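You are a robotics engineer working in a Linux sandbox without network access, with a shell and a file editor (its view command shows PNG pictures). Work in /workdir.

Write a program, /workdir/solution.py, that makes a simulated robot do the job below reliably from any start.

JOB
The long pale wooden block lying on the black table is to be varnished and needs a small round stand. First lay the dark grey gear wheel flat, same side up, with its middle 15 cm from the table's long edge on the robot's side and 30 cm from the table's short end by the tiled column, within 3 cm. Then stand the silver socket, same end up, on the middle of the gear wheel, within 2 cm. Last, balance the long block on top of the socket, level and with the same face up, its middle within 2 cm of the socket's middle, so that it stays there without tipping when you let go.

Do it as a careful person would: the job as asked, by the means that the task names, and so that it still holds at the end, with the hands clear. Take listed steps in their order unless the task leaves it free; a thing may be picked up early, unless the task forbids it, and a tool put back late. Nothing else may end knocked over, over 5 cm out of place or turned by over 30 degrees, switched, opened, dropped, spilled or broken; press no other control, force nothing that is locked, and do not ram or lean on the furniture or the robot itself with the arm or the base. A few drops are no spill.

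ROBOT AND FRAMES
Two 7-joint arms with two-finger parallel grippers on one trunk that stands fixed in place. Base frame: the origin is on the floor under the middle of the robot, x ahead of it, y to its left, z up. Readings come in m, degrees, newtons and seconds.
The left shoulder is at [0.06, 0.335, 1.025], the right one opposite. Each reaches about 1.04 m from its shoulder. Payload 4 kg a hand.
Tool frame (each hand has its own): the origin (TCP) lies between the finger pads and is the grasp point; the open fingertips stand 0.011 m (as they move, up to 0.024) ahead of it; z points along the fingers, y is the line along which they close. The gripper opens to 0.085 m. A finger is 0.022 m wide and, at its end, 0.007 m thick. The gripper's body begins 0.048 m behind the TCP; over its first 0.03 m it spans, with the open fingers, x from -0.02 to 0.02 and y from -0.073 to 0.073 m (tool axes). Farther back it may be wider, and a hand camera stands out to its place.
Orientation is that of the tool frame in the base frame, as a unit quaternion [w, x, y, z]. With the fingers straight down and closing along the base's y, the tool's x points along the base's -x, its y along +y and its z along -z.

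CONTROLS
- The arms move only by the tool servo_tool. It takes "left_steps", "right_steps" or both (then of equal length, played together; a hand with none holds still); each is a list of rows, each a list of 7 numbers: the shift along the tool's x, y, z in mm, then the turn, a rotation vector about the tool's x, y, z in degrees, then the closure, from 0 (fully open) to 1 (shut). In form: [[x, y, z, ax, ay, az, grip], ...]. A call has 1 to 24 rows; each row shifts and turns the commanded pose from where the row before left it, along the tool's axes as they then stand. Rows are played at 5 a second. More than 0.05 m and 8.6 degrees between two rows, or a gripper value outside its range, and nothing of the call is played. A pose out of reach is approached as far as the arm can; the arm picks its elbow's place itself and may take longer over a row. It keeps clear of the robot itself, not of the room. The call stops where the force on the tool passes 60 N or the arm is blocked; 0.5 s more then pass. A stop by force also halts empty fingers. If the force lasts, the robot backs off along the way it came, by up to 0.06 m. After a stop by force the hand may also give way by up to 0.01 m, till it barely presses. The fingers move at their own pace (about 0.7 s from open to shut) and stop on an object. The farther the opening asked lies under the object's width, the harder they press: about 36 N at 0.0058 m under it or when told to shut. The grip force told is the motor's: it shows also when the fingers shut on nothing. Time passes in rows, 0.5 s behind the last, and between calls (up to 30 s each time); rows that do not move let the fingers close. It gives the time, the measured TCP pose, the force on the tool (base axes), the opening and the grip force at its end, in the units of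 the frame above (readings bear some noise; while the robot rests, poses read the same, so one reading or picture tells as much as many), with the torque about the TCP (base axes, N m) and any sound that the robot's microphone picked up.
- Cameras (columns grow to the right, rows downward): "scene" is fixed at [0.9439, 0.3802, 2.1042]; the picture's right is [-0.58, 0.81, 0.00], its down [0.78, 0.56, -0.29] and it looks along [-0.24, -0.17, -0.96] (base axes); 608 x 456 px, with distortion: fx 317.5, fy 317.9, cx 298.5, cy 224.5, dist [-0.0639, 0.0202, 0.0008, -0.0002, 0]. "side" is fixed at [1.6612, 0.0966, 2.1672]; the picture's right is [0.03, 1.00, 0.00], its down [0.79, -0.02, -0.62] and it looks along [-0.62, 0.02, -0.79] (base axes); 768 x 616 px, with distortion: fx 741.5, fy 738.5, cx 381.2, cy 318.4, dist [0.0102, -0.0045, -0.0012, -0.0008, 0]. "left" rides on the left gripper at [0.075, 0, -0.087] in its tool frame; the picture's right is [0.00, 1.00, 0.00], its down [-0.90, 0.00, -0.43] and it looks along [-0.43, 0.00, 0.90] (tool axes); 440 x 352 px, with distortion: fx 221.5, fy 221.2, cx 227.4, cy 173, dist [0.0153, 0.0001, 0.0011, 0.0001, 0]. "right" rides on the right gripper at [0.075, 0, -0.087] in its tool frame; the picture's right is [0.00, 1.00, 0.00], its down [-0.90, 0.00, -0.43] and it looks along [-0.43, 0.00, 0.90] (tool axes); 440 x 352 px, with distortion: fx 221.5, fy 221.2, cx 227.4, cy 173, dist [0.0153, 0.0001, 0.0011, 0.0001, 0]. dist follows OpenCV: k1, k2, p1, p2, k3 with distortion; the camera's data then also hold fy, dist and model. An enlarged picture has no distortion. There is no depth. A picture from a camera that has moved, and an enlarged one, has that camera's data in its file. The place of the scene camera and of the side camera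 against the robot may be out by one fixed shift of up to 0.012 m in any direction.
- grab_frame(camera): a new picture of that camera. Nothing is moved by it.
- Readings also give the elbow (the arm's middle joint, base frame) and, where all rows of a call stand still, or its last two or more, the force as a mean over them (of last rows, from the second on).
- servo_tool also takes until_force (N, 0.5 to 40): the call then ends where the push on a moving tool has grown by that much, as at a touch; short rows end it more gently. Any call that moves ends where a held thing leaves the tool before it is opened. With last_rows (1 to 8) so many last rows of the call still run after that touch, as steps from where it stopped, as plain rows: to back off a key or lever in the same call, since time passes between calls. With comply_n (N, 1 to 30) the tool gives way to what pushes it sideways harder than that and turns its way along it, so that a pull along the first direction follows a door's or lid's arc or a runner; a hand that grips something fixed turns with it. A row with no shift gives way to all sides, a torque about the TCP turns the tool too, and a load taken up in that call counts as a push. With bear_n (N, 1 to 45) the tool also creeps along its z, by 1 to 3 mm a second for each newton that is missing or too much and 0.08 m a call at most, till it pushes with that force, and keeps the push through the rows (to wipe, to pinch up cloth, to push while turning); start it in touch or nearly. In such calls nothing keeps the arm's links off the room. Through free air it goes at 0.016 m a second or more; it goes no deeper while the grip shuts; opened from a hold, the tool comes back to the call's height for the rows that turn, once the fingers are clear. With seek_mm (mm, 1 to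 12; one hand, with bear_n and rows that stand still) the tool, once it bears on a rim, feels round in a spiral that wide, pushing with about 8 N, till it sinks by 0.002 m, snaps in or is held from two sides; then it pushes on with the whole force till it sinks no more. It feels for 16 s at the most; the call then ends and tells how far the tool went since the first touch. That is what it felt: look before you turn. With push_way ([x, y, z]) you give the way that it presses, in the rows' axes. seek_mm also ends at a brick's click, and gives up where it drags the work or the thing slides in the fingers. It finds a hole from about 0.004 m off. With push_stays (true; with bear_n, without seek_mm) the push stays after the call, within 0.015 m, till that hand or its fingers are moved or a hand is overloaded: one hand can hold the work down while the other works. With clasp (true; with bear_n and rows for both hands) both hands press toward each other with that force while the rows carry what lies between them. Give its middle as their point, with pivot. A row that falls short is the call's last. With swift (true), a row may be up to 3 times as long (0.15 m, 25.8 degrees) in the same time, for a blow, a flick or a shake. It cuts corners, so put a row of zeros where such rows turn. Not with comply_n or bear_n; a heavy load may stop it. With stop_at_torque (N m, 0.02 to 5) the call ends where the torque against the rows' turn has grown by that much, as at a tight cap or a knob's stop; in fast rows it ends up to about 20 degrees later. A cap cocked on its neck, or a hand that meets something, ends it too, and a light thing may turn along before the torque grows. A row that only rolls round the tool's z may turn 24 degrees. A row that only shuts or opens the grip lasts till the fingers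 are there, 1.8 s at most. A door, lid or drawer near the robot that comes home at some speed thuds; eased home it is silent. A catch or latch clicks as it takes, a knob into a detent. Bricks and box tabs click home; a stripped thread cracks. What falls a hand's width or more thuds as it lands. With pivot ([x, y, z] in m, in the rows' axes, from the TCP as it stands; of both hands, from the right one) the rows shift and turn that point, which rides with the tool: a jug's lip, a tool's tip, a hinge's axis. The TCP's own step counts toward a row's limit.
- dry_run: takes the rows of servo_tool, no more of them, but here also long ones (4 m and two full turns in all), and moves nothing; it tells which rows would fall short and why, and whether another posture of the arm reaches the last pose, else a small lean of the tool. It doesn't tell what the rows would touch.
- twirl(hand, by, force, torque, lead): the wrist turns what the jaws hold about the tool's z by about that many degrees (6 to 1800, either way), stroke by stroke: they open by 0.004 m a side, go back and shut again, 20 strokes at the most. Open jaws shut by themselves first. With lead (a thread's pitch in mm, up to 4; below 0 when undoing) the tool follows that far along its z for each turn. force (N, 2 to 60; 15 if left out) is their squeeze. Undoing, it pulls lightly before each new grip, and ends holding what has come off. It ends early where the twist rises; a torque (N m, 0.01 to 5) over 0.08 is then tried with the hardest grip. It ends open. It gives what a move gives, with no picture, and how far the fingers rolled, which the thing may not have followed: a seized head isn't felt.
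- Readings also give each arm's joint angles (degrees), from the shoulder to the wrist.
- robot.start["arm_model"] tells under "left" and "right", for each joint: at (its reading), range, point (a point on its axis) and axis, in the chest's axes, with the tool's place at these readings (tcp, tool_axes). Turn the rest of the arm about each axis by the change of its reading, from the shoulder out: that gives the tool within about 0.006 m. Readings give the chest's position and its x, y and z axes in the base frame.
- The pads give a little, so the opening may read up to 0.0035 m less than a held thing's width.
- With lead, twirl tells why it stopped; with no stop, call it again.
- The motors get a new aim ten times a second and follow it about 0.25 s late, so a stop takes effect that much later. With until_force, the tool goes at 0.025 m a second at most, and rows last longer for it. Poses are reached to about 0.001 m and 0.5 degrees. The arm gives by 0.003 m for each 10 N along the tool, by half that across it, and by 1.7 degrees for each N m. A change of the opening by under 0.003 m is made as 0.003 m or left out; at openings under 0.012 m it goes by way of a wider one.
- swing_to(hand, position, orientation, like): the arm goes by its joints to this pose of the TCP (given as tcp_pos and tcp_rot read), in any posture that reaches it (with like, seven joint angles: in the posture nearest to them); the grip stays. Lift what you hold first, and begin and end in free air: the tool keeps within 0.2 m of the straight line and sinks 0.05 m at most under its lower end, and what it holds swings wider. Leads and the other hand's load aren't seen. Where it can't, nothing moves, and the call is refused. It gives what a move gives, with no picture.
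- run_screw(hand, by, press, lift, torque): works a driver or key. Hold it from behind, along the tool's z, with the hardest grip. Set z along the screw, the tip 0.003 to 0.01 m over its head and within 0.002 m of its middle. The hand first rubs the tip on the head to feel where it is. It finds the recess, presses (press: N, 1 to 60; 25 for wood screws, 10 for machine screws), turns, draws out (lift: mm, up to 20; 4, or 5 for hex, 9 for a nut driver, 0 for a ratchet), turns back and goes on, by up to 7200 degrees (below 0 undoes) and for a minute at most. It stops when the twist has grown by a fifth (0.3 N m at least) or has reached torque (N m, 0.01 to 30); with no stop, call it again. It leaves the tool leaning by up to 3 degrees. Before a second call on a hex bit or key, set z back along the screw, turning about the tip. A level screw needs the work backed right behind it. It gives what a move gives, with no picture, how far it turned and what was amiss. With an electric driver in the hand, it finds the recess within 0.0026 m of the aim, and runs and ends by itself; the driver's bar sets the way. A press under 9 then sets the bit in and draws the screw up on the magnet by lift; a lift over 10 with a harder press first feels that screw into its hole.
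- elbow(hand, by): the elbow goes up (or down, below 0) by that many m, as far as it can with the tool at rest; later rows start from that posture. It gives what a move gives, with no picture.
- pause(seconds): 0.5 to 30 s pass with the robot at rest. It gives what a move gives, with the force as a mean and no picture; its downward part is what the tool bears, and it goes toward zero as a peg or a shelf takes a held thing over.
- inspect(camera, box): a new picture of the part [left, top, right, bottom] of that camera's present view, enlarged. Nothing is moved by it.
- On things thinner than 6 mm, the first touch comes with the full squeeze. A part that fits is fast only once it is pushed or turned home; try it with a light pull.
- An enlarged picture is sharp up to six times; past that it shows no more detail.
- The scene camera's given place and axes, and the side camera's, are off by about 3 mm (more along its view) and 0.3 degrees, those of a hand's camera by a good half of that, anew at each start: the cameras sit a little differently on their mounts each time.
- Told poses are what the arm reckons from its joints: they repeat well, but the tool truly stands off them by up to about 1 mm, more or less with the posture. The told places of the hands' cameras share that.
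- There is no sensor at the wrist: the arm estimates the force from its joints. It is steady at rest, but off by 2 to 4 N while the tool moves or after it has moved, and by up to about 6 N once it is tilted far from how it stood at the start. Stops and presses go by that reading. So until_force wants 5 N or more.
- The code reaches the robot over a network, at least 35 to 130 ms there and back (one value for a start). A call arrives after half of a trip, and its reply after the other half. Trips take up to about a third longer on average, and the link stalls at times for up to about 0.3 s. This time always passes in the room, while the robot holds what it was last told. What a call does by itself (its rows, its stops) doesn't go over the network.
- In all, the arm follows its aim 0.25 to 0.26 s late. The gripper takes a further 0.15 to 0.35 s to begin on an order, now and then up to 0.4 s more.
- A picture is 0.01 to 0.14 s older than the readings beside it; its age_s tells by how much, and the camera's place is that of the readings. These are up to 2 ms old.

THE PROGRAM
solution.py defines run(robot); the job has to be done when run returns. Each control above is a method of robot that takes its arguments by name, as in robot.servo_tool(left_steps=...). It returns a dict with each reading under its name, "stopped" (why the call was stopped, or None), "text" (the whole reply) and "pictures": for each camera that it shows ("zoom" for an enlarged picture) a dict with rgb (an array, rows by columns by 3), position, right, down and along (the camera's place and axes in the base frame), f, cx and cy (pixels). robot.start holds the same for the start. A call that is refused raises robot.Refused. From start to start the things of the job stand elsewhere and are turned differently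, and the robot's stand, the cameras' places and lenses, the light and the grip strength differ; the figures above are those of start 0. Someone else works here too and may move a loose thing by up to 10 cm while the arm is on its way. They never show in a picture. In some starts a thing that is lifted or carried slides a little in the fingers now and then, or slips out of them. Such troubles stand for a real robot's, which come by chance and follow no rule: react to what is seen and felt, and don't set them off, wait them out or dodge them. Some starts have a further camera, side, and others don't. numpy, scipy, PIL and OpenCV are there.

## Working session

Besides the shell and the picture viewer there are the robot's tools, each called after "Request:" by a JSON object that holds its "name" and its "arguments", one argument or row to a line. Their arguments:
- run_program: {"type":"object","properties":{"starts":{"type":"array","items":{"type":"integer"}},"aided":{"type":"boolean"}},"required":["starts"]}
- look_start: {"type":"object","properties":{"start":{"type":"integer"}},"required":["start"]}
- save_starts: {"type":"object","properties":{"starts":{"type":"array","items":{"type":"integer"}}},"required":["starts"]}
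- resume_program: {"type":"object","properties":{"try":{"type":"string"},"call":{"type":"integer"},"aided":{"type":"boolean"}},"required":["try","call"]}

Start 0 reads:
time_s: 0.0
left_tcp_pos: [0.4406, 0.1331, 1.0444]
left_tcp_rot: [-0.001, 0.0, 1.0, 0.001]
left_wrist_force: [0.0, 0.0, 0.0]
left_torque: [0.0, 0.0, 0.0]
left_grip_width: 0.0853
left_grasp_force: 0.0
left_joint angles: [3.2, 20.6, -34.5, 85.4, 11.8, 77.8, 141.6]
left_elbow: [0.2051, 0.328, 1.42]
right_tcp_pos: [0.3084, -0.5734, 1.0614]
right_tcp_rot: [-0.001, 0.001, 1.0, 0.0]
right_wrist_force: [0.0, 0.0, 0.0]
right_torque: [0.0, 0.0, 0.0]
right_grip_width: 0.0853
right_grasp_force: 0.2
right_joint angles: [-42.3, 5.7, 2.6, 97.6, -0.2, 76.8, -135.2]
right_elbow: [0.087, -0.362, 1.443]
chest position: [-0.0002, 0.0, 1.0248]
chest axes: [[1.0, 0.0, 0.0], [0.0, 1.0, 0.0], [0.0, 0.0, 1.0]]
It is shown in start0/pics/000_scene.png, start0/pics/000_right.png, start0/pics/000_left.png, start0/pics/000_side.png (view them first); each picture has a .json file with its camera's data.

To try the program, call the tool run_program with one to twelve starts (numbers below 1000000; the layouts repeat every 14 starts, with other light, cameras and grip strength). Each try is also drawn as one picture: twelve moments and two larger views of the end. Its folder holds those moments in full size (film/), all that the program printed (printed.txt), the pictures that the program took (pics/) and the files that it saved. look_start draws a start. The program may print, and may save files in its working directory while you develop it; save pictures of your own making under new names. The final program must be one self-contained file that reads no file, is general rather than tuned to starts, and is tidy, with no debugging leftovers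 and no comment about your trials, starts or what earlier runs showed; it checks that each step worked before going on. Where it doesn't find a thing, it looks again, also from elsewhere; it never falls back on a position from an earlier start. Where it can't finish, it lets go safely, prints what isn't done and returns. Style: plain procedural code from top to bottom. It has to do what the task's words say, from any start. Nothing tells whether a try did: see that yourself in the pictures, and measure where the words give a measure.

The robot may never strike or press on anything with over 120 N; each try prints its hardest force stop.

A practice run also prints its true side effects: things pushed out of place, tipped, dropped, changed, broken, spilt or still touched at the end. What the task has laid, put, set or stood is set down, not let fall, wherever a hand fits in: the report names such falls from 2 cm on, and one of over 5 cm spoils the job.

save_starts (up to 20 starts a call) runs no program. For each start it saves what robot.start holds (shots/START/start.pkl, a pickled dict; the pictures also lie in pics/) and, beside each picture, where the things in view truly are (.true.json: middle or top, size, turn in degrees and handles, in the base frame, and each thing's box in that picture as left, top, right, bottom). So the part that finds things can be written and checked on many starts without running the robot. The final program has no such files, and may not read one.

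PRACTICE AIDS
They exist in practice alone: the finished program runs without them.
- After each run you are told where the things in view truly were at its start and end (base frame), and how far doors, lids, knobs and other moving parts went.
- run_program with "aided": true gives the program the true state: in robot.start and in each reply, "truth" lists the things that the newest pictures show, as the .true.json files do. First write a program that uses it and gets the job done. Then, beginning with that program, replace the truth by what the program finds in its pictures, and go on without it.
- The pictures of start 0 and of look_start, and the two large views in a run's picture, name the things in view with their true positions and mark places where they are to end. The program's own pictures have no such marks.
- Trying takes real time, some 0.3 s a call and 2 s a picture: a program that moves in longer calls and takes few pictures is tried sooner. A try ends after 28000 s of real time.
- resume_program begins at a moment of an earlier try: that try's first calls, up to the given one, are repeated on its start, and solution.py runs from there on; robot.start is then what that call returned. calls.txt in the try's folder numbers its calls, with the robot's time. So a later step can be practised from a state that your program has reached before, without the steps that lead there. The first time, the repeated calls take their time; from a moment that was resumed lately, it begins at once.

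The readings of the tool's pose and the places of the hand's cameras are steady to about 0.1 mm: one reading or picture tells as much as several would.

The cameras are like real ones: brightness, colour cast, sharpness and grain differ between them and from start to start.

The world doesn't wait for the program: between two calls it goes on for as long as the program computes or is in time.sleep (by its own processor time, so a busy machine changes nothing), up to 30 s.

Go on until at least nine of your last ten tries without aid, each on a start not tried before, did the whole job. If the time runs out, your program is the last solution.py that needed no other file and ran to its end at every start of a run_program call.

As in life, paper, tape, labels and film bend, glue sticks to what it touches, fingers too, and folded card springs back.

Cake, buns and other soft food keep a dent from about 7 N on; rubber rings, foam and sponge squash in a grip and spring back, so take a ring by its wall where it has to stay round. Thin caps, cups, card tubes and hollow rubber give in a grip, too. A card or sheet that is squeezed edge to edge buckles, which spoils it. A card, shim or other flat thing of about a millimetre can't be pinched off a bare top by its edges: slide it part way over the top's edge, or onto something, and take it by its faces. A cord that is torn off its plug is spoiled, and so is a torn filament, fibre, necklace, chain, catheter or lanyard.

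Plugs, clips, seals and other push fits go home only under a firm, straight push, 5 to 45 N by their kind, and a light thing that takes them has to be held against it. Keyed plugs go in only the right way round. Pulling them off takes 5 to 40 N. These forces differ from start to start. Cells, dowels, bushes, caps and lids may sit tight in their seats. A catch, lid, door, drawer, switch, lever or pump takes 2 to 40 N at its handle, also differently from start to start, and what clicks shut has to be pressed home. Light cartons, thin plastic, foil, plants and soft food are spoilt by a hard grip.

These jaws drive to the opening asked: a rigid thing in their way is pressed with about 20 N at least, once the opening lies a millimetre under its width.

```bash
cd /workdir; ls -laR . | head -50; for f in start0/pics/*.json; do echo $f; cat $f; echo; done; nproc; python3 -c "import cv2, scipy, numpy; print(cv2.__version__, scipy.__version__, numpy.__version__)"
```

```text
.:
total 16
drwxr-xr-x  4 agent agent 4096 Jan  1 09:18 .
drwxr-xr-x 22 root  root  4096 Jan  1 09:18 ..
drwxr-xr-x  2 agent agent 4096 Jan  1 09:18 pics
drwxr-xr-x  3 agent agent 4096 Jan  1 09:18 start0

./pics:
total 8
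drwxr-xr-x 2 agent agent 4096 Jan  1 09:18 .
drwxr-xr-x 4 agent agent 4096 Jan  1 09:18 ..

./start0:
total 12
drwxr-xr-x 3 agent agent 4096 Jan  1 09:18 .
drwxr-xr-x 4 agent agent 4096 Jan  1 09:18 ..
drwxr-xr-x 2 agent agent 4096 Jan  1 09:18 pics

./start0/pics:
total 1424
drwxr-xr-x 2 agent agent   4096 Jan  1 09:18 .
drwxr-xr-x 3 agent agent   4096 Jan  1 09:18 ..
-rw-r--r-- 1 agent agent    272 Jan  1  1970 000_left.json
-rw-r--r-- 1 agent agent 226954 Jan  1  1970 000_left.png
-rw-r--r-- 1 agent agent    272 Jan  1  1970 000_right.json
-rw-r--r-- 1 agent agent 195476 Jan  1  1970 000_right.png
-rw-r--r-- 1 agent agent    276 Jan  1  1970 000_scene.json
-rw-r--r-- 1 agent agent 348584 Jan  1  1970 000_scene.png
-rw-r--r-- 1 agent agent    276 Jan  1  1970 000_side.json
-rw-r--r-- 1 agent agent 654367 Jan  1  1970 000_side.png
start0/pics/000_left.json
{"position": [0.3648, 0.1335, 1.1321], "right": [0.0005, 1.0, 0.0022], "down": [0.9031, -0.0013, 0.4295], "along": [0.4295, 0.0017, -0.9031], "f": 221.5, "cx": 227.4, "cy": 173.0, "fy": 221.2, "dist": [0.0153, 0.0001, 0.0011, 0.0001, 0], "model": "radial", "age_s": 0.023}
start0/pics/000_right.json
{"position": [0.2328, -0.573, 1.1488], "right": [0.0011, 1.0, 0.0003], "down": [0.9026, -0.001, 0.4306], "along": [0.4306, -0.0002, -0.9026], "f": 221.5, "cx": 227.4, "cy": 173.0, "fy": 221.2, "dist": [0.0153, 0.0001, 0.0011, 0.0001, 0], "model": "radial", "age_s": 0.045}
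start0/pics/000_scene.json
{"position": [0.9439, 0.3802, 2.1042], "right": [-0.581, 0.8139, 0.0], "down": [0.7784, 0.5557, -0.2921], "along": [-0.2377, -0.1697, -0.9564], "f": 317.5, "cx": 298.5, "cy": 224.5, "fy": 317.9, "dist": [-0.0639, 0.0202, 0.0008, -0.0002, 0], "model": "radial", "age_s": 0.054}
start0/pics/000_side.json
{"position": [1.6612, 0.0966, 2.1672], "right": [0.0286, 0.9996, 0.0], "down": [0.7851, -0.0224, -0.619], "along": [-0.6188, 0.0177, -0.7854], "f": 741.5, "cx": 381.2, "cy": 318.4, "fy": 738.5, "dist": [0.0102, -0.0045, -0.0012, -0.0008, 0], "model": "radial", "age_s": 0.044}
2
4.12.0 1.16.1 2.3.5
```

View /workdir/start0/pics/000_scene.png

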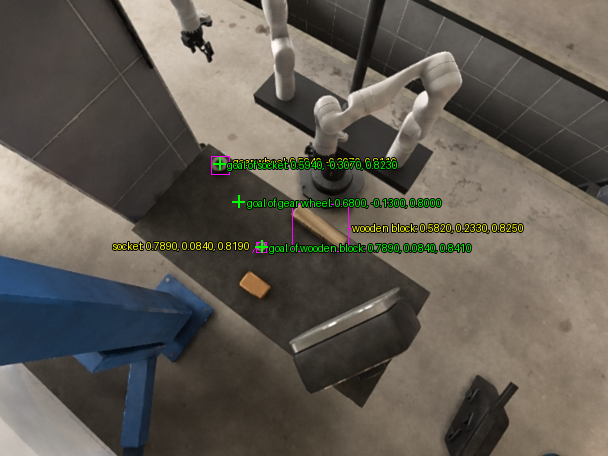

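View /workdir/start0/pics/000_side.png

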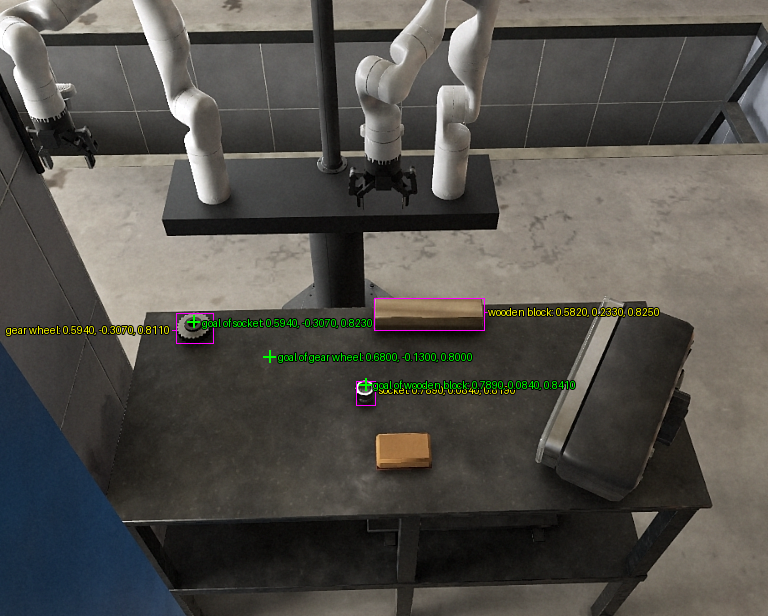

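View /workdir/start0/pics/000_left.png

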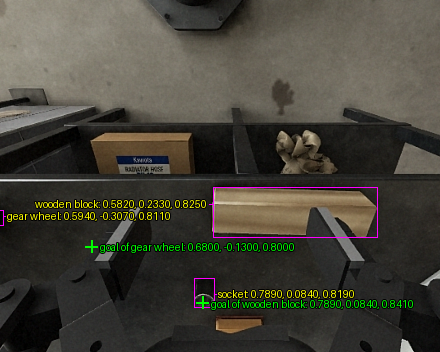

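View /workdir/start0/pics/000_right.png

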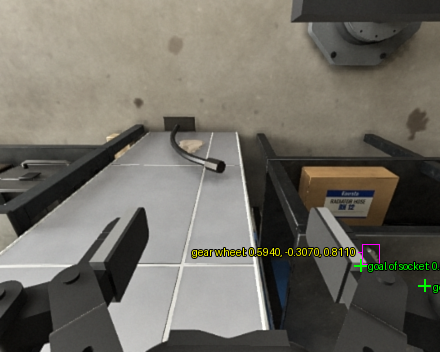

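Request:
{"name": "save_starts", "arguments": {
  "starts": [0,1,2,3,4,5,6,7,8,9,10,11,12,13,14,15,16,17,18,19]
}}

```text
shots/0: start.pkl, pics/000_scene.true.json, pics/000_right.true.json, pics/000_left.true.json, pics/000_side.true.json
shots/1: start.pkl, pics/000_scene.true.json, pics/000_right.true.json, pics/000_left.true.json, pics/000_side.true.json
shots/2: start.pkl, pics/000_scene.true.json, pics/000_right.true.json, pics/000_left.true.json, pics/000_side.true.json
shots/3: start.pkl, pics/000_scene.true.json, pics/000_right.true.json, pics/000_left.true.json, pics/000_side.true.json
shots/4: start.pkl, pics/000_scene.true.json, pics/000_right.true.json, pics/000_left.true.json, pics/000_side.true.json
shots/5: start.pkl, pics/000_scene.true.json, pics/000_right.true.json, pics/000_left.true.json, pics/000_side.true.json
shots/6: start.pkl, pics/000_scene.true.json, pics/000_right.true.json, pics/000_left.true.json, pics/000_side.true.json
shots/7: start.pkl, pics/000_scene.true.json, pics/000_right.true.json, pics/000_left.true.json, pics/000_side.true.json
shots/8: start.pkl, pics/000_scene.true.json, pics/000_right.true.json, pics/000_left.true.json, pics/000_side.true.json
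shots/9: start.pkl, pics/000_scene.true.json, pics/000_right.true.json, pics/000_left.true.json, pics/000_side.true.json
shots/10: start.pkl, pics/000_scene.true.json, pics/000_right.true.json, pics/000_left.true.json, pics/000_side.true.json
shots/11: start.pkl, pics/000_scene.true.json, pics/000_right.true.json, pics/000_left.true.json, pics/000_side.true.json
shots/12: start.pkl, pics/000_scene.true.json, pics/000_right.true.json, pics/000_left.true.json, pics/000_side.true.json
shots/13: start.pkl, pics/000_scene.true.json, pics/000_right.true.json, pics/000_left.true.json, pics/000_side.true.json
shots/14: start.pkl, pics/000_scene.true.json, pics/000_right.true.json, pics/000_left.true.json, pics/000_side.true.json
shots/15: start.pkl, pics/000_scene.true.json, pics/000_right.true.json, pics/000_left.true.json, pics/000_side.true.json
shots/16: start.pkl, pics/000_scene.true.json, pics/000_right.true.json, pics/000_left.true.json, pics/000_side.true.json
shots/17: start.pkl, pics/000_scene.true.json, pics/000_right.true.json, pics/000_left.true.json, pics/000_side.true.json
shots/18: start.pkl, pics/000_scene.true.json, pics/000_right.true.json, pics/000_left.true.json, pics/000_side.true.json
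shots/19: start.pkl, pics/000_scene.true.json, pics/000_right.true.json, pics/000_left.true.json, pics/000_side.true.json
```

```bash
cd /workdir; ls -R shots/0; cat shots/0/pics/000_scene.true.json; echo; cat shots/0/pics/000_left.true.json; python3 -c "
import pickle
s=pickle.load(open('shots/0/start.pkl','rb'))
for k,v in s.items():
    if k=='pictures':
        for c,p in v.items():
            print(c,{a:(b if a!='rgb' else b.shape) for a,b in p.items()})
    else: print(k,repr(v))
"
```

```text
shots/0:
pics
start.pkl

shots/0/pics:
000_left.json
000_left.png
000_left.true.json
000_right.json
000_right.png
000_right.true.json
000_scene.json
000_scene.png
000_scene.true.json
000_side.json
000_side.png
000_side.true.json
{"time_s": 0.0, "things": [{"name": "gear wheel", "centre": [0.594, -0.307, 0.811], "size": [0.077, 0.077, 0.022], "yaw": -53.0, "tilt": 0, "foot_top_z": [0.8, 0.822], "box": [211, 156, 229, 174]}, {"name": "far black table top", "top": [0.797, 0.165, 0.8], "size": [0.465, 1.13], "yaw": 0.0}, {"name": "socket", "centre": [0.789, 0.084, 0.819], "size": [0.039, 0.039, 0.038], "yaw": 107.0, "tilt": 0, "foot_top_z": [0.8, 0.838], "box": [256, 242, 266, 252]}, {"name": "wooden block", "centre": [0.582, 0.233, 0.825], "size": [0.25, 0.06, 0.05], "yaw": 88.0, "tilt": 0, "foot_top_z": [0.8, 0.85], "box": [292, 204, 348, 251]}]}
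{"time_s": 0.0, "things": [{"name": "gear wheel", "centre": [0.594, -0.307, 0.811], "size": [0.077, 0.077, 0.022], "yaw": -53.0, "tilt": 0, "foot_top_z": [0.8, 0.822], "box": [-1, 210, 3, 225]}, {"name": "far black table top", "top": [0.797, 0.165, 0.8], "size": [0.465, 1.13], "yaw": 0.0}, {"name": "socket", "centre": [0.789, 0.084, 0.819], "size": [0.039, 0.039, 0.038], "yaw": 107.0, "tilt": 0, "foot_top_z": [0.8, 0.838], "box": [194, 278, 214, 307]}, {"name": "wooden block", "centre": [0.582, 0.233, 0.825], "size": [0.25, 0.06, 0.05], "yaw": 88.0, "tilt": 0, "foot_top_z": [0.8, 0.85], "box": [213, 187, 377, 237]}]}stopped None
text 'time_s: 0.0\nleft_tcp_pos: [0.4406, 0.1331, 1.0444]\nleft_tcp_rot: [-0.001, 0.0, 1.0, 0.001]\nleft_wrist_force: [0.0, 0.0, 0.0]\nleft_torque: [0.0, 0.0, 0.0]\nleft_grip_width: 0.0853\nleft_grasp_force: 0.0\nleft_joint angles: [3.2, 20.6, -34.5, 85.4, 11.8, 77.8, 141.6]\nleft_elbow: [0.2051, 0.328, 1.42]\nright_tcp_pos: [0.3084, -0.5734, 1.0614]\nright_tcp_rot: [-0.001, 0.001, 1.0, 0.0]\nright_wrist_force: [0.0, 0.0, 0.0]\nright_torque: [0.0, 0.0, 0.0]\nright_grip_width: 0.0853\nright_grasp_force: 0.2\nright_joint angles: [-42.3, 5.7, 2.6, 97.6, -0.2, 76.8, -135.2]\nright_elbow: [0.087, -0.362, 1.443]\nchest position: [-0.0002, 0.0, 1.0248]\nchest axes: [[1.0, 0.0, 0.0], [0.0, 1.0, 0.0], [0.0, 0.0, 1.0]]'
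time_s 0.0
left_tcp_pos [0.4406, 0.1331, 1.0444]
left_tcp_rot [-0.001, 0.0, 1.0, 0.001]
left_wrist_force [0.0, 0.0, 0.0]
left_torque [0.0, 0.0, 0.0]
left_grip_width 0.0853
left_grasp_force 0.0
left_joint angles [3.2, 20.6, -34.5, 85.4, 11.8, 77.8, 141.6]
left_elbow [0.2051, 0.328, 1.42]
right_tcp_pos [0.3084, -0.5734, 1.0614]
right_tcp_rot [-0.001, 0.001, 1.0, 0.0]
right_wrist_force [0.0, 0.0, 0.0]
right_torque [0.0, 0.0, 0.0]
right_grip_width 0.0853
right_grasp_force 0.2
right_joint angles [-42.3, 5.7, 2.6, 97.6, -0.2, 76.8, -135.2]
right_elbow [0.087, -0.362, 1.443]
chest position [-0.0002, 0.0, 1.0248]
chest axes [[1.0, 0.0, 0.0], [0.0, 1.0, 0.0], [0.0, 0.0, 1.0]]
scene {'position': array([0.9439, 0.3802, 2.1042]), 'right': array([-0.581 ,  0.8139,  0.    ]), 'down': array([ 0.7784,  0.5557, -0.2921]), 'along': array([-0.2377, -0.1697, -0.9564]), 'f': 317.5, 'cx': 298.5, 'cy': 224.5, 'fy': 317.9, 'dist': array([-0.0639,  0.0202,  0.0008, -0.0002,  0.    ]), 'model': 'radial', 'age_s': 0.054, 'rgb': (456, 608, 3)}
right {'position': array([ 0.2328, -0.573 ,  1.1488]), 'right': array([1.1e-03, 1.0e+00, 3.0e-04]), 'down': array([ 0.9026, -0.001 ,  0.4306]), 'along': array([ 4.306e-01, -2.000e-04, -9.026e-01]), 'f': 221.5, 'cx': 227.4, 'cy': 173.0, 'fy': 221.2, 'dist': array([0.0153, 0.0001, 0.0011, 0.0001, 0.    ]), 'model': 'radial', 'age_s': 0.045, 'rgb': (352, 440, 3)}
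left {'position': array([0.3648, 0.1335, 1.1321]), 'right': array([5.0e-04, 1.0e+00, 2.2e-03]), 'down': array([ 0.9031, -0.0013,  0.4295]), 'along': array([ 0.4295,  0.0017, -0.9031]), 'f': 221.5, 'cx': 227.4, 'cy': 173.0, 'fy': 221.2, 'dist': array([0.0153, 0.0001, 0.0011, 0.0001, 0.    ]), 'model': 'radial', 'age_s': 0.023, 'rgb': (352, 440, 3)}
side {'position': array([1.6612, 0.0966, 2.1672]), 'right': array([0.0286, 0.9996, 0.    ]), 'down': array([ 0.7851, -0.0224, -0.619 ]), 'along': array([-0.6188,  0.0177, -0.7854]), 'f': 741.5, 'cx': 381.2, 'cy': 318.4, 'fy': 738.5, 'dist': array([ 0.0102, -0.0045, -0.0012, -0.0008,  0.    ]), 'model': 'radial', 'age_s': 0.044, 'rgb': (616, 768, 3)}
arm_model {'left': {'at': [3.17, 20.59, -34.46, 85.44, 11.77, 77.8, 141.57], 'range': [[-175.0, 175.0], [-126.0, 126.0], [-175.0, 175.0], [2.0, 145.0], [-175.0, 175.0], [-117.0, 117.0], [-175.0, 175.0]], 'point': [[0.06, 0.33, -0.1284], [0.0603, 0.3354, 0.0], [0.1345, 0.3376, 0.1969], [0.2047, 0.3285, 0.3952], [0.3605, 0.1968, 0.3517], [0.4414, 0.1324, 0.329], [0.4409, 0.1326, 0.1615]], 'axis': [[0.0, 0.0, -1.0], [0.0554, 0.9985, 0.0], [0.3511, -0.0195, 0.9361], [0.5745, 0.794, -0.1989], [0.765, -0.6073, -0.2146], [0.6218, 0.7832, 0.0004], [-0.0023, 0.0023, -1.0]], 'slides': [False, False, False, False, False, False, False], 'tcp': [0.4406, 0.133, 0.0195], 'tool_axes': [[-1.0, 0.0004, 0.0024], [0.0004, 1.0, 0.0023], [-0.0023, 0.0023, -1.0]]}, 'right': {'at': [-42.27, 5.67, 2.58, 97.62, -0.22, 76.76, -135.16], 'range': [[-175.0, 175.0], [-126.0, 126.0], [-175.0, 175.0], [2.0, 145.0], [-175.0, 175.0], [-117.0, 117.0], [-175.0, 175.0]], 'point': [[0.06, -0.33, -0.1284], [0.0564, -0.334, 0.0], [0.0675, -0.3527, 0.2093], [0.0874, -0.3622, 0.4187], [0.2356, -0.5008, 0.3707], [0.3087, -0.5735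, 0.3464], [0.3086, -0.5733, 0.1789]], 'axis': [[0.0, 0.0, 1.0], [0.6726, 0.74, 0.0], [-0.0731, 0.0665, -0.9951], [0.7051, 0.7091, -0.0045], [-0.6894, 0.687, 0.2298], [0.7058, 0.7085, -0.0007], [0.0011, -0.0001, 1.0]], 'slides': [False, False, False, False, False, False, False], 'tcp': [0.3085, -0.5733, 0.0369], 'tool_axes': [[-1.0, 0.0009, 0.0011], [0.0009, 1.0, 0.0001], [-0.0011, 0.0001, -1.0]]}}
```

```bash
cd /workdir; python3 -c "
import pickle,json,glob
for i in range(20):
    s=pickle.load(open(f'shots/{i}/start.pkl','rb'))
    print(i,list(s['pictures']), s['left_tcp_pos'], s['right_tcp_pos'], s['chest position'])
    for c in ('scene','side'):
        if c in s['pictures']:
            p=s['pictures'][c]; print('   ',c,p['position'],p['along'],p['f'],p['rgb'].shape)
    t=json.load(open(f'shots/{i}/pics/000_scene.true.json'))
    print('   ',t)
"
```

```text
0 ['scene', 'right', 'left', 'side'] [0.4406, 0.1331, 1.0444] [0.3084, -0.5734, 1.0614] [-0.0002, 0.0, 1.0248]
    scene [0.9439 0.3802 2.1042] [-0.2377 -0.1697 -0.9564] 317.5 (456, 608, 3)
    side [1.6612 0.0966 2.1672] [-0.6188  0.0177 -0.7854] 741.5 (616, 768, 3)
    {'time_s': 0.0, 'things': [{'name': 'gear wheel', 'centre': [0.594, -0.307, 0.811], 'size': [0.077, 0.077, 0.022], 'yaw': -53.0, 'tilt': 0, 'foot_top_z': [0.8, 0.822], 'box': [211, 156, 229, 174]}, {'name': 'far black table top', 'top': [0.797, 0.165, 0.8], 'size': [0.465, 1.13], 'yaw': 0.0}, {'name': 'socket', 'centre': [0.789, 0.084, 0.819], 'size': [0.039, 0.039, 0.038], 'yaw': 107.0, 'tilt': 0, 'foot_top_z': [0.8, 0.838], 'box': [256, 242, 266, 252]}, {'name': 'wooden block', 'centre': [0.582, 0.233, 0.825], 'size': [0.25, 0.06, 0.05], 'yaw': 88.0, 'tilt': 0, 'foot_top_z': [0.8, 0.85], 'box': [292, 204, 348, 251]}]}
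1 ['scene', 'right', 'left', 'side'] [0.4393, 0.1358, 1.0561] [0.4611, -0.2878, 1.0427] [0.0, 0.0003, 1.0248]
    scene [1.0603 0.3467 1.9905] [-0.2159 -0.1859 -0.9585] 338.0 (456, 608, 3)
    side [ 1.4862 -0.0636  1.6847] [-0.6531  0.2108 -0.7274] 591.4 (616, 768, 3)
    {'time_s': 0.0, 'things': [{'name': 'gear wheel', 'centre': [0.925, -0.289, 0.811], 'size': [0.077, 0.077, 0.022], 'yaw': -4.0, 'tilt': 0, 'foot_top_z': [0.8, 0.822], 'box': [182, 169, 205, 190]}, {'name': 'far black table top', 'top': [0.747, 0.165, 0.8], 'size': [0.465, 1.13], 'yaw': 0.0}, {'name': 'socket', 'centre': [0.618, -0.221, 0.819], 'size': [0.039, 0.039, 0.038], 'yaw': -142.0, 'tilt': 0, 'foot_top_z': [0.8, 0.838], 'box': [255, 128, 267, 142]}, {'name': 'wooden block', 'centre': [0.624, 0.19, 0.825], 'size': [0.25, 0.06, 0.05], 'yaw': 88.0, 'tilt': 0, 'foot_top_z': [0.8, 0.85], 'box': [311, 171, 374, 229]}]}
2 ['scene', 'right', 'left', 'side'] [0.4321, 0.1569, 1.0571] [0.3152, -0.567, 1.0816] [-0.0001, 0.0, 1.0248]
    scene [0.8901 0.3767 2.114 ] [-0.1414 -0.2277 -0.9634] 285.8 (456, 608, 3)
    side [1.4562 0.0065 1.8767] [-0.6205  0.0849 -0.7796] 549.6 (616, 768, 3)
    {'time_s': 0.0, 'things': [{'name': 'gear wheel', 'centre': [0.902, -0.229, 0.811], 'size': [0.077, 0.077, 0.022], 'yaw': -15.0, 'tilt': 0, 'foot_top_z': [0.8, 0.822], 'box': [219, 187, 236, 203]}, {'name': 'far black table top', 'top': [0.798, 0.165, 0.8], 'size': [0.465, 1.13], 'yaw': 0.0}, {'name': 'socket', 'centre': [0.803, 0.097, 0.819], 'size': [0.039, 0.039, 0.038], 'yaw': 46.0, 'tilt': 0, 'foot_top_z': [0.8, 0.838], 'box': [275, 235, 284, 244]}, {'name': 'wooden block', 'centre': [0.625, 0.215, 0.825], 'size': [0.25, 0.06, 0.05], 'yaw': 88.0, 'tilt': 0, 'foot_top_z': [0.8, 0.85], 'box': [306, 214, 346, 268]}]}
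3 ['scene', 'right', 'left', 'side'] [0.4163, 0.1952, 1.1151] [0.4349, -0.148, 1.0631] [-0.0001, -0.0, 1.0249]
    scene [0.8038 0.1037 2.0731] [-0.0653  0.07   -0.9954] 500.7 (456, 608, 3)
    side [1.1349 0.9509 1.6306] [-0.333  -0.5706 -0.7506] 530.6 (616, 768, 3)
    {'time_s': 0.0, 'things': [{'name': 'gear wheel', 'centre': [0.834, -0.059, 0.811], 'size': [0.077, 0.077, 0.022], 'yaw': -41.0, 'tilt': 0, 'foot_top_z': [0.8, 0.822], 'box': [245, 311, 277, 344]}, {'name': 'far black table top', 'top': [0.798, 0.165, 0.8], 'size': [0.465, 1.13], 'yaw': 0.0}, {'name': 'socket', 'centre': [0.801, 0.059, 0.819], 'size': [0.039, 0.039, 0.038], 'yaw': 146.0, 'tilt': 0, 'foot_top_z': [0.8, 0.838], 'box': [276, 276, 292, 292]}, {'name': 'wooden block', 'centre': [0.661, 0.167, 0.825], 'size': [0.25, 0.06, 0.05], 'yaw': 88.0, 'tilt': 0, 'foot_top_z': [0.8, 0.85], 'box': [228, 169, 316, 257]}]}
4 ['scene', 'right', 'left', 'side'] [0.4469, 0.1066, 1.0698] [0.438, -0.3221, 1.0774] [0.0, 0.0, 1.0247]
    scene [1.1465 0.1303 2.0112] [-0.3396 -0.084  -0.9368] 437.7 (456, 608, 3)
    side [0.8439 0.8594 1.8017] [-0.1101 -0.5585 -0.8221] 486.3 (616, 768, 3)
    {'time_s': 0.0, 'things': [{'name': 'gear wheel', 'centre': [0.87, -0.444, 0.811], 'size': [0.077, 0.077, 0.022], 'yaw': 177.0, 'tilt': 0, 'foot_top_z': [0.8, 0.822], 'box': [118, 223, 147, 250]}, {'name': 'far black table top', 'top': [0.797, 0.115, 0.8], 'size': [0.465, 1.13], 'yaw': 0.0}, {'name': 'socket', 'centre': [0.982, -0.002, 0.819], 'size': [0.039, 0.039, 0.038], 'yaw': 69.0, 'tilt': 0, 'foot_top_z': [0.8, 0.838], 'box': [259, 303, 275, 320]}, {'name': 'wooden block', 'centre': [0.588, -0.013, 0.825], 'size': [0.25, 0.06, 0.05], 'yaw': 88.0, 'tilt': 0, 'foot_top_z': [0.8, 0.85], 'box': [256, 160, 342, 204]}]}
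5 ['scene', 'right', 'left', 'side'] [0.4155, 0.1967, 1.0866] [0.427, -0.1703, 1.0774] [-0.0001, 0.0, 1.0248]
    scene [0.5155 0.3016 2.0879] [ 0.0891 -0.2101 -0.9736] 576.4 (456, 608, 3)
    side [0.6552 0.8911 1.8771] [ 0.0241 -0.4844 -0.8745] 599.3 (616, 768, 3)
    {'time_s': 0.0, 'things': [{'name': 'gear wheel', 'centre': [0.7, -0.01, 0.811], 'size': [0.077, 0.077, 0.022], 'yaw': -93.0, 'tilt': 0, 'foot_top_z': [0.8, 0.822], 'box': [260, 183, 294, 219]}, {'name': 'far black table top', 'top': [0.797, 0.215, 0.8], 'size': [0.465, 1.13], 'yaw': 0.0}, {'name': 'socket', 'centre': [0.87, -0.036, 0.819], 'size': [0.039, 0.039, 0.038], 'yaw': -140.0, 'tilt': 0, 'foot_top_z': [0.8, 0.838], 'box': [204, 152, 224, 173]}, {'name': 'wooden block', 'centre': [0.563, 0.202, 0.825], 'size': [0.25, 0.06, 0.05], 'yaw': 88.0, 'tilt': 0, 'foot_top_z': [0.8, 0.85], 'box': [260, 251, 332, 367]}]}
6 ['scene', 'right', 'left', 'side'] [0.4146, 0.1997, 1.1172] [0.4823, -0.2498, 1.0486] [0.0001, -0.0002, 1.0247]
    scene [0.7596 0.2421 2.0689] [ 0.0803 -0.0824 -0.9934] 461.1 (456, 608, 3)
    side [1.2402 0.9285 1.5973] [-0.3596 -0.5891 -0.7237] 526.2 (616, 768, 3)
    {'time_s': 0.0, 'things': [{'name': 'gear wheel', 'centre': [0.751, 0.001, 0.811], 'size': [0.077, 0.077, 0.022], 'yaw': 22.0, 'tilt': 0, 'foot_top_z': [0.8, 0.822], 'box': [345, 202, 375, 232]}, {'name': 'far black table top', 'top': [0.747, 0.215, 0.8], 'size': [0.465, 1.13], 'yaw': 0.0}, {'name': 'socket', 'centre': [0.962, -0.112, 0.819], 'size': [0.039, 0.039, 0.038], 'yaw': 34.0, 'tilt': 0, 'foot_top_z': [0.8, 0.838], 'box': [326, 127, 341, 145]}, {'name': 'wooden block', 'centre': [0.646, 0.212, 0.825], 'size': [0.25, 0.06, 0.05], 'yaw': 88.0, 'tilt': 0, 'foot_top_z': [0.8, 0.85], 'box': [294, 260, 377, 342]}]}
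7 ['scene', 'right', 'left', 'side'] [0.3681, 0.0767, 1.1363] [0.5123, -0.3492, 1.0618] [0.0001, -0.0001, 1.025]
    scene [0.961  0.2809 2.0321] [-0.1972 -0.1357 -0.9709] 354.9 (456, 608, 3)
    side [0.9567 1.0831 1.5161] [-0.2476 -0.7193 -0.6491] 528.6 (616, 768, 3)
    {'time_s': 0.0, 'things': [{'name': 'gear wheel', 'centre': [0.635, -0.345, 0.811], 'size': [0.077, 0.077, 0.022], 'yaw': 55.0, 'tilt': 0, 'foot_top_z': [0.8, 0.822], 'box': [197, 132, 218, 153]}, {'name': 'far black table top', 'top': [0.748, 0.165, 0.8], 'size': [0.465, 1.13], 'yaw': 0.0}, {'name': 'socket', 'centre': [0.785, -0.134, 0.819], 'size': [0.039, 0.039, 0.038], 'yaw': 76.0, 'tilt': 0, 'foot_top_z': [0.8, 0.838], 'box': [221, 197, 234, 210]}, {'name': 'wooden block', 'centre': [0.662, 0.099, 0.825], 'size': [0.25, 0.06, 0.05], 'yaw': 88.0, 'tilt': 0, 'foot_top_z': [0.8, 0.85], 'box': [267, 183, 335, 239]}]}
8 ['scene', 'right', 'left', 'side'] [0.4424, 0.1255, 1.089] [0.4052, -0.2172, 1.1195] [0.0, 0.0, 1.0248]
    scene [ 0.9257 -0.073   2.0133] [-0.2177  0.0139 -0.9759] 559.5 (456, 608, 3)
    side [0.0996 1.1169 1.9823] [ 0.4428 -0.582  -0.6821] 845.9 (616, 768, 3)
    {'time_s': 0.0, 'things': [{'name': 'gear wheel', 'centre': [0.757, -0.223, 0.811], 'size': [0.077, 0.077, 0.022], 'yaw': -87.0, 'tilt': 0, 'foot_top_z': [0.8, 0.822], 'box': [204, 256, 242, 294]}, {'name': 'far black table top', 'top': [0.748, 0.215, 0.8], 'size': [0.465, 1.13], 'yaw': 0.0}, {'name': 'socket', 'centre': [0.99, -0.042, 0.819], 'size': [0.039, 0.039, 0.038], 'yaw': -28.0, 'tilt': 0, 'foot_top_z': [0.8, 0.838], 'box': [305, 371, 324, 392]}, {'name': 'wooden block', 'centre': [0.542, 0.104, 0.825], 'size': [0.25, 0.06, 0.05], 'yaw': 88.0, 'tilt': 0, 'foot_top_z': [0.8, 0.85], 'box': [310, 150, 427, 185]}]}
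9 ['scene', 'right', 'left', 'side'] [0.489, 0.2376, 1.0462] [0.4799, -0.255, 1.059] [-0.0, 0.0001, 1.0247]
    scene [0.8135 0.504  2.0318] [-0.0264 -0.1957 -0.9803] 351.7 (456, 608, 3)
    side [ 1.6695 -0.0207  1.496 ] [-0.8076  0.2445 -0.5366] 580.2 (616, 768, 3)
    {'time_s': 0.0, 'things': [{'name': 'gear wheel', 'centre': [0.911, -0.222, 0.811], 'size': [0.077, 0.077, 0.022], 'yaw': 16.0, 'tilt': 0, 'foot_top_z': [0.8, 0.822], 'box': [238, 96, 260, 117]}, {'name': 'far black table top', 'top': [0.797, 0.215, 0.8], 'size': [0.465, 1.13], 'yaw': 0.0}, {'name': 'socket', 'centre': [0.953, 0.031, 0.819], 'size': [0.039, 0.039, 0.038], 'yaw': 157.0, 'tilt': 0, 'foot_top_z': [0.8, 0.838], 'box': [238, 161, 250, 175]}, {'name': 'wooden block', 'centre': [0.736, 0.237, 0.825], 'size': [0.25, 0.06, 0.05], 'yaw': 88.0, 'tilt': 0, 'foot_top_z': [0.8, 0.85], 'box': [299, 179, 324, 251]}]}
10 ['scene', 'right', 'left', 'side'] [0.5406, 0.0538, 1.1122] [0.4984, -0.3811, 1.0383] [0.0001, -0.0001, 1.025]
    scene [0.9249 0.1011 2.0545] [-0.1848  0.0288 -0.9824] 450.1 (456, 608, 3)
    side [1.4948 0.469  1.6285] [-0.6549 -0.283  -0.7008] 589.4 (616, 768, 3)
    {'time_s': 0.0, 'things': [{'name': 'gear wheel', 'centre': [0.94, -0.314, 0.811], 'size': [0.077, 0.077, 0.022], 'yaw': 33.0, 'tilt': 0, 'foot_top_z': [0.8, 0.822], 'box': [134, 321, 165, 353]}, {'name': 'far black table top', 'top': [0.747, 0.165, 0.8], 'size': [0.465, 1.13], 'yaw': 0.0}, {'name': 'socket', 'centre': [0.629, -0.232, 0.819], 'size': [0.039, 0.039, 0.038], 'yaw': -139.0, 'tilt': 0, 'foot_top_z': [0.8, 0.838], 'box': [157, 212, 175, 228]}, {'name': 'wooden block', 'centre': [0.528, 0.034, 0.825], 'size': [0.25, 0.06, 0.05], 'yaw': 88.0, 'tilt': 0, 'foot_top_z': [0.8, 0.85], 'box': [209, 154, 300, 188]}]}
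11 ['scene', 'right', 'left', 'side'] [0.5152, 0.1724, 1.0448] [0.4031, -0.2209, 1.0963] [0.0001, 0.0001, 1.0247]
    scene [ 0.8441 -0.0328  2.0571] [-0.2611 -0.0299 -0.9649] 576.4 (456, 608, 3)
    side [1.47   0.1501 1.7238] [-0.7071  0.0751 -0.7031] 615.5 (616, 768, 3)
    {'time_s': 0.0, 'things': [{'name': 'gear wheel', 'centre': [0.545, -0.17, 0.811], 'size': [0.077, 0.077, 0.022], 'yaw': -155.0, 'tilt': 0, 'foot_top_z': [0.8, 0.822], 'box': [235, 215, 272, 251]}, {'name': 'far black table top', 'top': [0.748, 0.165, 0.8], 'size': [0.465, 1.13], 'yaw': 0.0}, {'name': 'socket', 'centre': [0.755, -0.093, 0.819], 'size': [0.039, 0.039, 0.038], 'yaw': 120.0, 'tilt': 0, 'foot_top_z': [0.8, 0.838], 'box': [267, 322, 285, 341]}, {'name': 'wooden block', 'centre': [0.763, 0.121, 0.825], 'size': [0.25, 0.06, 0.05], 'yaw': 88.0, 'tilt': 0, 'foot_top_z': [0.8, 0.85], 'box': [315, 323, 440, 371]}, {'name': 'sanding block', 'centre': [0.88, 0.16, 0.817], 'size': [0.112, 0.068, 0.035], 'yaw': 90.0, 'tilt': 0, 'foot_top_z': [0.8, 0.835], 'box': [361, 386, 419, 426]}]}
12 ['scene', 'right', 'left', 'side'] [0.4861, 0.2417, 1.0571] [0.4129, -0.2031, 1.1266] [0.0001, -0.0001, 1.0249]
    scene [0.8467 0.4573 2.0489] [-0.1429 -0.1122 -0.9834] 320.8 (456, 608, 3)
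    side [1.3326 0.9211 1.614 ] [-0.4974 -0.5022 -0.7074] 501.0 (616, 768, 3)
    {'time_s': 0.0, 'things': [{'name': 'gear wheel', 'centre': [0.886, -0.125, 0.811], 'size': [0.077, 0.077, 0.022], 'yaw': -76.0, 'tilt': 0, 'foot_top_z': [0.8, 0.822], 'box': [168, 187, 188, 208]}, {'name': 'far black table top', 'top': [0.698, 0.365, 0.8], 'size': [0.465, 1.13], 'yaw': 0.0}, {'name': 'socket', 'centre': [0.862, -0.01, 0.819], 'size': [0.039, 0.039, 0.038], 'yaw': -156.0, 'tilt': 0, 'foot_top_z': [0.8, 0.838], 'box': [197, 204, 209, 216]}, {'name': 'wooden block', 'centre': [0.701, 0.207, 0.825], 'size': [0.25, 0.06, 0.05], 'yaw': 88.0, 'tilt': 0, 'foot_top_z': [0.8, 0.85], 'box': [241, 185, 300, 238]}, {'name': 'sanding block', 'centre': [0.83, 0.36, 0.817], 'size': [0.112, 0.068, 0.035], 'yaw': 90.0, 'tilt': 0, 'foot_top_z': [0.8, 0.835], 'box': [265, 246, 298, 278]}]}
13 ['scene', 'right', 'left', 'side'] [0.4294, 0.1648, 1.0657] [0.4113, -0.2053, 1.078] [0.0001, -0.0001, 1.0247]
    scene [0.985  0.0564 2.0472] [-0.2635  0.0895 -0.9605] 470.2 (456, 608, 3)
    side [1.0007 0.6898 1.8777] [-0.2076 -0.3916 -0.8964] 491.8 (616, 768, 3)
    {'time_s': 0.0, 'things': [{'name': 'gear wheel', 'centre': [0.847, -0.181, 0.811], 'size': [0.077, 0.077, 0.022], 'yaw': -73.0, 'tilt': 0, 'foot_top_z': [0.8, 0.822], 'box': [177, 328, 209, 360]}, {'name': 'far black table top', 'top': [0.797, 0.115, 0.8], 'size': [0.465, 1.13], 'yaw': 0.0}, {'name': 'socket', 'centre': [0.801, -0.025, 0.819], 'size': [0.039, 0.039, 0.038], 'yaw': -32.0, 'tilt': 0, 'foot_top_z': [0.8, 0.838], 'box': [237, 298, 254, 315]}, {'name': 'wooden block', 'centre': [0.636, 0.067, 0.825], 'size': [0.25, 0.06, 0.05], 'yaw': 88.0, 'tilt': 0, 'foot_top_z': [0.8, 0.85], 'box': [211, 211, 308, 261]}]}
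14 ['scene', 'right', 'left', 'side'] [0.438, 0.1396, 1.1189] [0.4283, -0.1674, 1.0657] [0.0, -0.0, 1.0248]
    scene [ 1.0715 -0.0577  2.0035] [-0.3989  0.2168 -0.891 ] 433.2 (456, 608, 3)
    side [1.6258 0.0472 1.571 ] [-0.8165  0.168  -0.5524] 579.8 (616, 768, 3)
    {'time_s': 0.0, 'things': [{'name': 'gear wheel', 'centre': [0.594, -0.307, 0.811], 'size': [0.077, 0.077, 0.022], 'yaw': -53.0, 'tilt': 0, 'foot_top_z': [0.8, 0.822], 'box': [127, 308, 156, 337]}, {'name': 'far black table top', 'top': [0.798, 0.165, 0.8], 'size': [0.465, 1.13], 'yaw': 0.0}, {'name': 'socket', 'centre': [0.789, 0.084, 0.819], 'size': [0.039, 0.039, 0.038], 'yaw': 107.0, 'tilt': 0, 'foot_top_z': [0.8, 0.838], 'box': [290, 309, 304, 326]}, {'name': 'wooden block', 'centre': [0.582, 0.233, 0.825], 'size': [0.25, 0.06, 0.05], 'yaw': 88.0, 'tilt': 0, 'foot_top_z': [0.8, 0.85], 'box': [267, 207, 349, 261]}]}
15 ['scene', 'right', 'left', 'side'] [0.3671, 0.0789, 1.1364] [0.4049, -0.2182, 1.124] [0.0, -0.0001, 1.0249]
    scene [0.8515 0.434  2.0285] [-0.0377 -0.2655 -0.9634] 305.6 (456, 608, 3)
    side [0.8825 1.153  2.0186] [-0.1307 -0.6021 -0.7877] 676.7 (616, 768, 3)
    {'time_s': 0.0, 'things': [{'name': 'gear wheel', 'centre': [0.925, -0.289, 0.811], 'size': [0.077, 0.077, 0.022], 'yaw': -4.0, 'tilt': 0, 'foot_top_z': [0.8, 0.822], 'box': [250, 139, 268, 156]}, {'name': 'far black table top', 'top': [0.748, 0.165, 0.8], 'size': [0.465, 1.13], 'yaw': 0.0}, {'name': 'socket', 'centre': [0.618, -0.221, 0.819], 'size': [0.039, 0.039, 0.038], 'yaw': -142.0, 'tilt': 0, 'foot_top_z': [0.8, 0.838], 'box': [325, 146, 334, 157]}, {'name': 'wooden block', 'centre': [0.624, 0.19, 0.825], 'size': [0.25, 0.06, 0.05], 'yaw': 88.0, 'tilt': 0, 'foot_top_z': [0.8, 0.85], 'box': [333, 210, 359, 274]}]}
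16 ['scene', 'right', 'left', 'side'] [0.4074, 0.2129, 1.1279] [0.4338, -0.152, 1.0883] [0.0002, 0.0, 1.0248]
    scene [ 0.7336 -0.013   2.072 ] [-0.0784 -0.0062 -0.9969] 576.4 (456, 608, 3)
    side [0.4943 1.0966 1.5466] [ 0.2683 -0.7614 -0.5902] 696.8 (616, 768, 3)
    {'time_s': 0.0, 'things': [{'name': 'gear wheel', 'centre': [0.902, -0.229, 0.811], 'size': [0.077, 0.077, 0.022], 'yaw': -15.0, 'tilt': 0, 'foot_top_z': [0.8, 0.822], 'box': [175, 323, 213, 360]}, {'name': 'far black table top', 'top': [0.797, 0.165, 0.8], 'size': [0.465, 1.13], 'yaw': 0.0}, {'name': 'socket', 'centre': [0.803, 0.097, 0.819], 'size': [0.039, 0.039, 0.038], 'yaw': 46.0, 'tilt': 0, 'foot_top_z': [0.8, 0.838], 'box': [338, 300, 357, 319]}, {'name': 'wooden block', 'centre': [0.625, 0.215, 0.825], 'size': [0.25, 0.06, 0.05], 'yaw': 88.0, 'tilt': 0, 'foot_top_z': [0.8, 0.85], 'box': [349, 210, 469, 253]}]}
17 ['scene', 'right', 'left', 'side'] [0.475, 0.2647, 1.0816] [0.4338, -0.1527, 1.1286] [0.0001, -0.0001, 1.0248]
    scene [0.7952 0.2961 2.0676] [-0.1229 -0.047  -0.9913] 388.1 (456, 608, 3)
    side [1.5517 0.6219 1.5403] [-0.7228 -0.3047 -0.6203] 642.7 (616, 768, 3)
    {'time_s': 0.0, 'things': [{'name': 'gear wheel', 'centre': [0.834, -0.059, 0.811], 'size': [0.077, 0.077, 0.022], 'yaw': -41.0, 'tilt': 0, 'foot_top_z': [0.8, 0.822], 'box': [181, 236, 207, 260]}, {'name': 'far black table top', 'top': [0.797, 0.165, 0.8], 'size': [0.465, 1.13], 'yaw': 0.0}, {'name': 'socket', 'centre': [0.801, 0.059, 0.819], 'size': [0.039, 0.039, 0.038], 'yaw': 146.0, 'tilt': 0, 'foot_top_z': [0.8, 0.838], 'box': [224, 245, 238, 258]}, {'name': 'wooden block', 'centre': [0.661, 0.167, 0.825], 'size': [0.25, 0.06, 0.05], 'yaw': 88.0, 'tilt': 0, 'foot_top_z': [0.8, 0.85], 'box': [238, 199, 317, 247]}]}
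18 ['scene', 'right', 'left', 'side'] [0.4519, 0.0844, 1.1001] [0.4805, -0.3498, 1.0377] [0.0, -0.0001, 1.0247]
    scene [1.0294 0.3146 2.0344] [-0.1216 -0.2471 -0.9613] 292.4 (456, 608, 3)
    side [0.144  0.8663 1.612 ] [ 0.5763 -0.6073 -0.547 ] 644.5 (616, 768, 3)
    {'time_s': 0.0, 'things': [{'name': 'gear wheel', 'centre': [0.87, -0.444, 0.811], 'size': [0.077, 0.077, 0.022], 'yaw': 177.0, 'tilt': 0, 'foot_top_z': [0.8, 0.822], 'box': [248, 135, 266, 151]}, {'name': 'far black table top', 'top': [0.798, 0.115, 0.8], 'size': [0.465, 1.13], 'yaw': 0.0}, {'name': 'socket', 'centre': [0.982, -0.002, 0.819], 'size': [0.039, 0.039, 0.038], 'yaw': 69.0, 'tilt': 0, 'foot_top_z': [0.8, 0.838], 'box': [269, 229, 279, 239]}, {'name': 'wooden block', 'centre': [0.588, -0.013, 0.825], 'size': [0.25, 0.06, 0.05], 'yaw': 88.0, 'tilt': 0, 'foot_top_z': [0.8, 0.85], 'box': [335, 166, 374, 222]}]}
19 ['scene', 'right', 'left', 'side'] [0.4823, 0.2497, 1.0359] [0.5158, -0.1707, 1.0424] [0.0001, -0.0001, 1.0248]
    scene [ 0.509  -0.1891  2.0149] [ 0.04    0.1501 -0.9879] 576.4 (456, 608, 3)
    side [ 1.0937 -0.358   1.8499] [-0.481   0.3275 -0.8132] 845.9 (616, 768, 3)
    {'time_s': 0.0, 'things': [{'name': 'gear wheel', 'centre': [0.7, -0.01, 0.811], 'size': [0.077, 0.077, 0.022], 'yaw': -93.0, 'tilt': 0, 'foot_top_z': [0.8, 0.822], 'box': [347, 189, 385, 228]}, {'name': 'far black table top', 'top': [0.798, 0.215, 0.8], 'size': [0.465, 1.13], 'yaw': 0.0}, {'name': 'socket', 'centre': [0.87, -0.036, 0.819], 'size': [0.039, 0.039, 0.038], 'yaw': -140.0, 'tilt': 0, 'foot_top_z': [0.8, 0.838], 'box': [436, 188, 459, 209]}, {'name': 'wooden block', 'centre': [0.563, 0.202, 0.825], 'size': [0.25, 0.06, 0.05], 'yaw': 88.0, 'tilt': 0, 'foot_top_z': [0.8, 0.85], 'box': [251, 69, 305, 190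]}]}
```

```bash
cd /workdir; mkdir -p dev/out; cat > dev/mont.py <<'E'
import pickle,cv2,numpy as np,sys
def mont(cam,ids,name,cols=3,sc=1.0):
    ims=[]
    for i in ids:
        s=pickle.load(open(f'shots/{i}/start.pkl','rb'))
        if cam not in s['pictures']: continue
        im=s['pictures'][cam]['rgb'][:,:,::-1].copy()
        im=cv2.resize(im,None,fx=sc,fy=sc,interpolation=cv2.INTER_AREA)
        cv2.putText(im,str(i),(5,20),0,0.7,(0,255,255),2)
        ims.append(im)
    while len(ims)%cols: ims.append(ims[0]*0)
    cv2.imwrite(name,np.vstack([np.hstack(ims[k:k+cols]) for k in range(0,len(ims),cols)]))
mont('scene',range(0,9),'dev/out/m_scene0.png')
mont('scene',range(9,18),'dev/out/m_scene1.png')
mont('side',range(0,9),'dev/out/m_side0.png',sc=0.8)
mont('side',range(9,18),'dev/out/m_side1.png',sc=0.8)
E
python3 dev/mont.py
```

```text
(no output)
```

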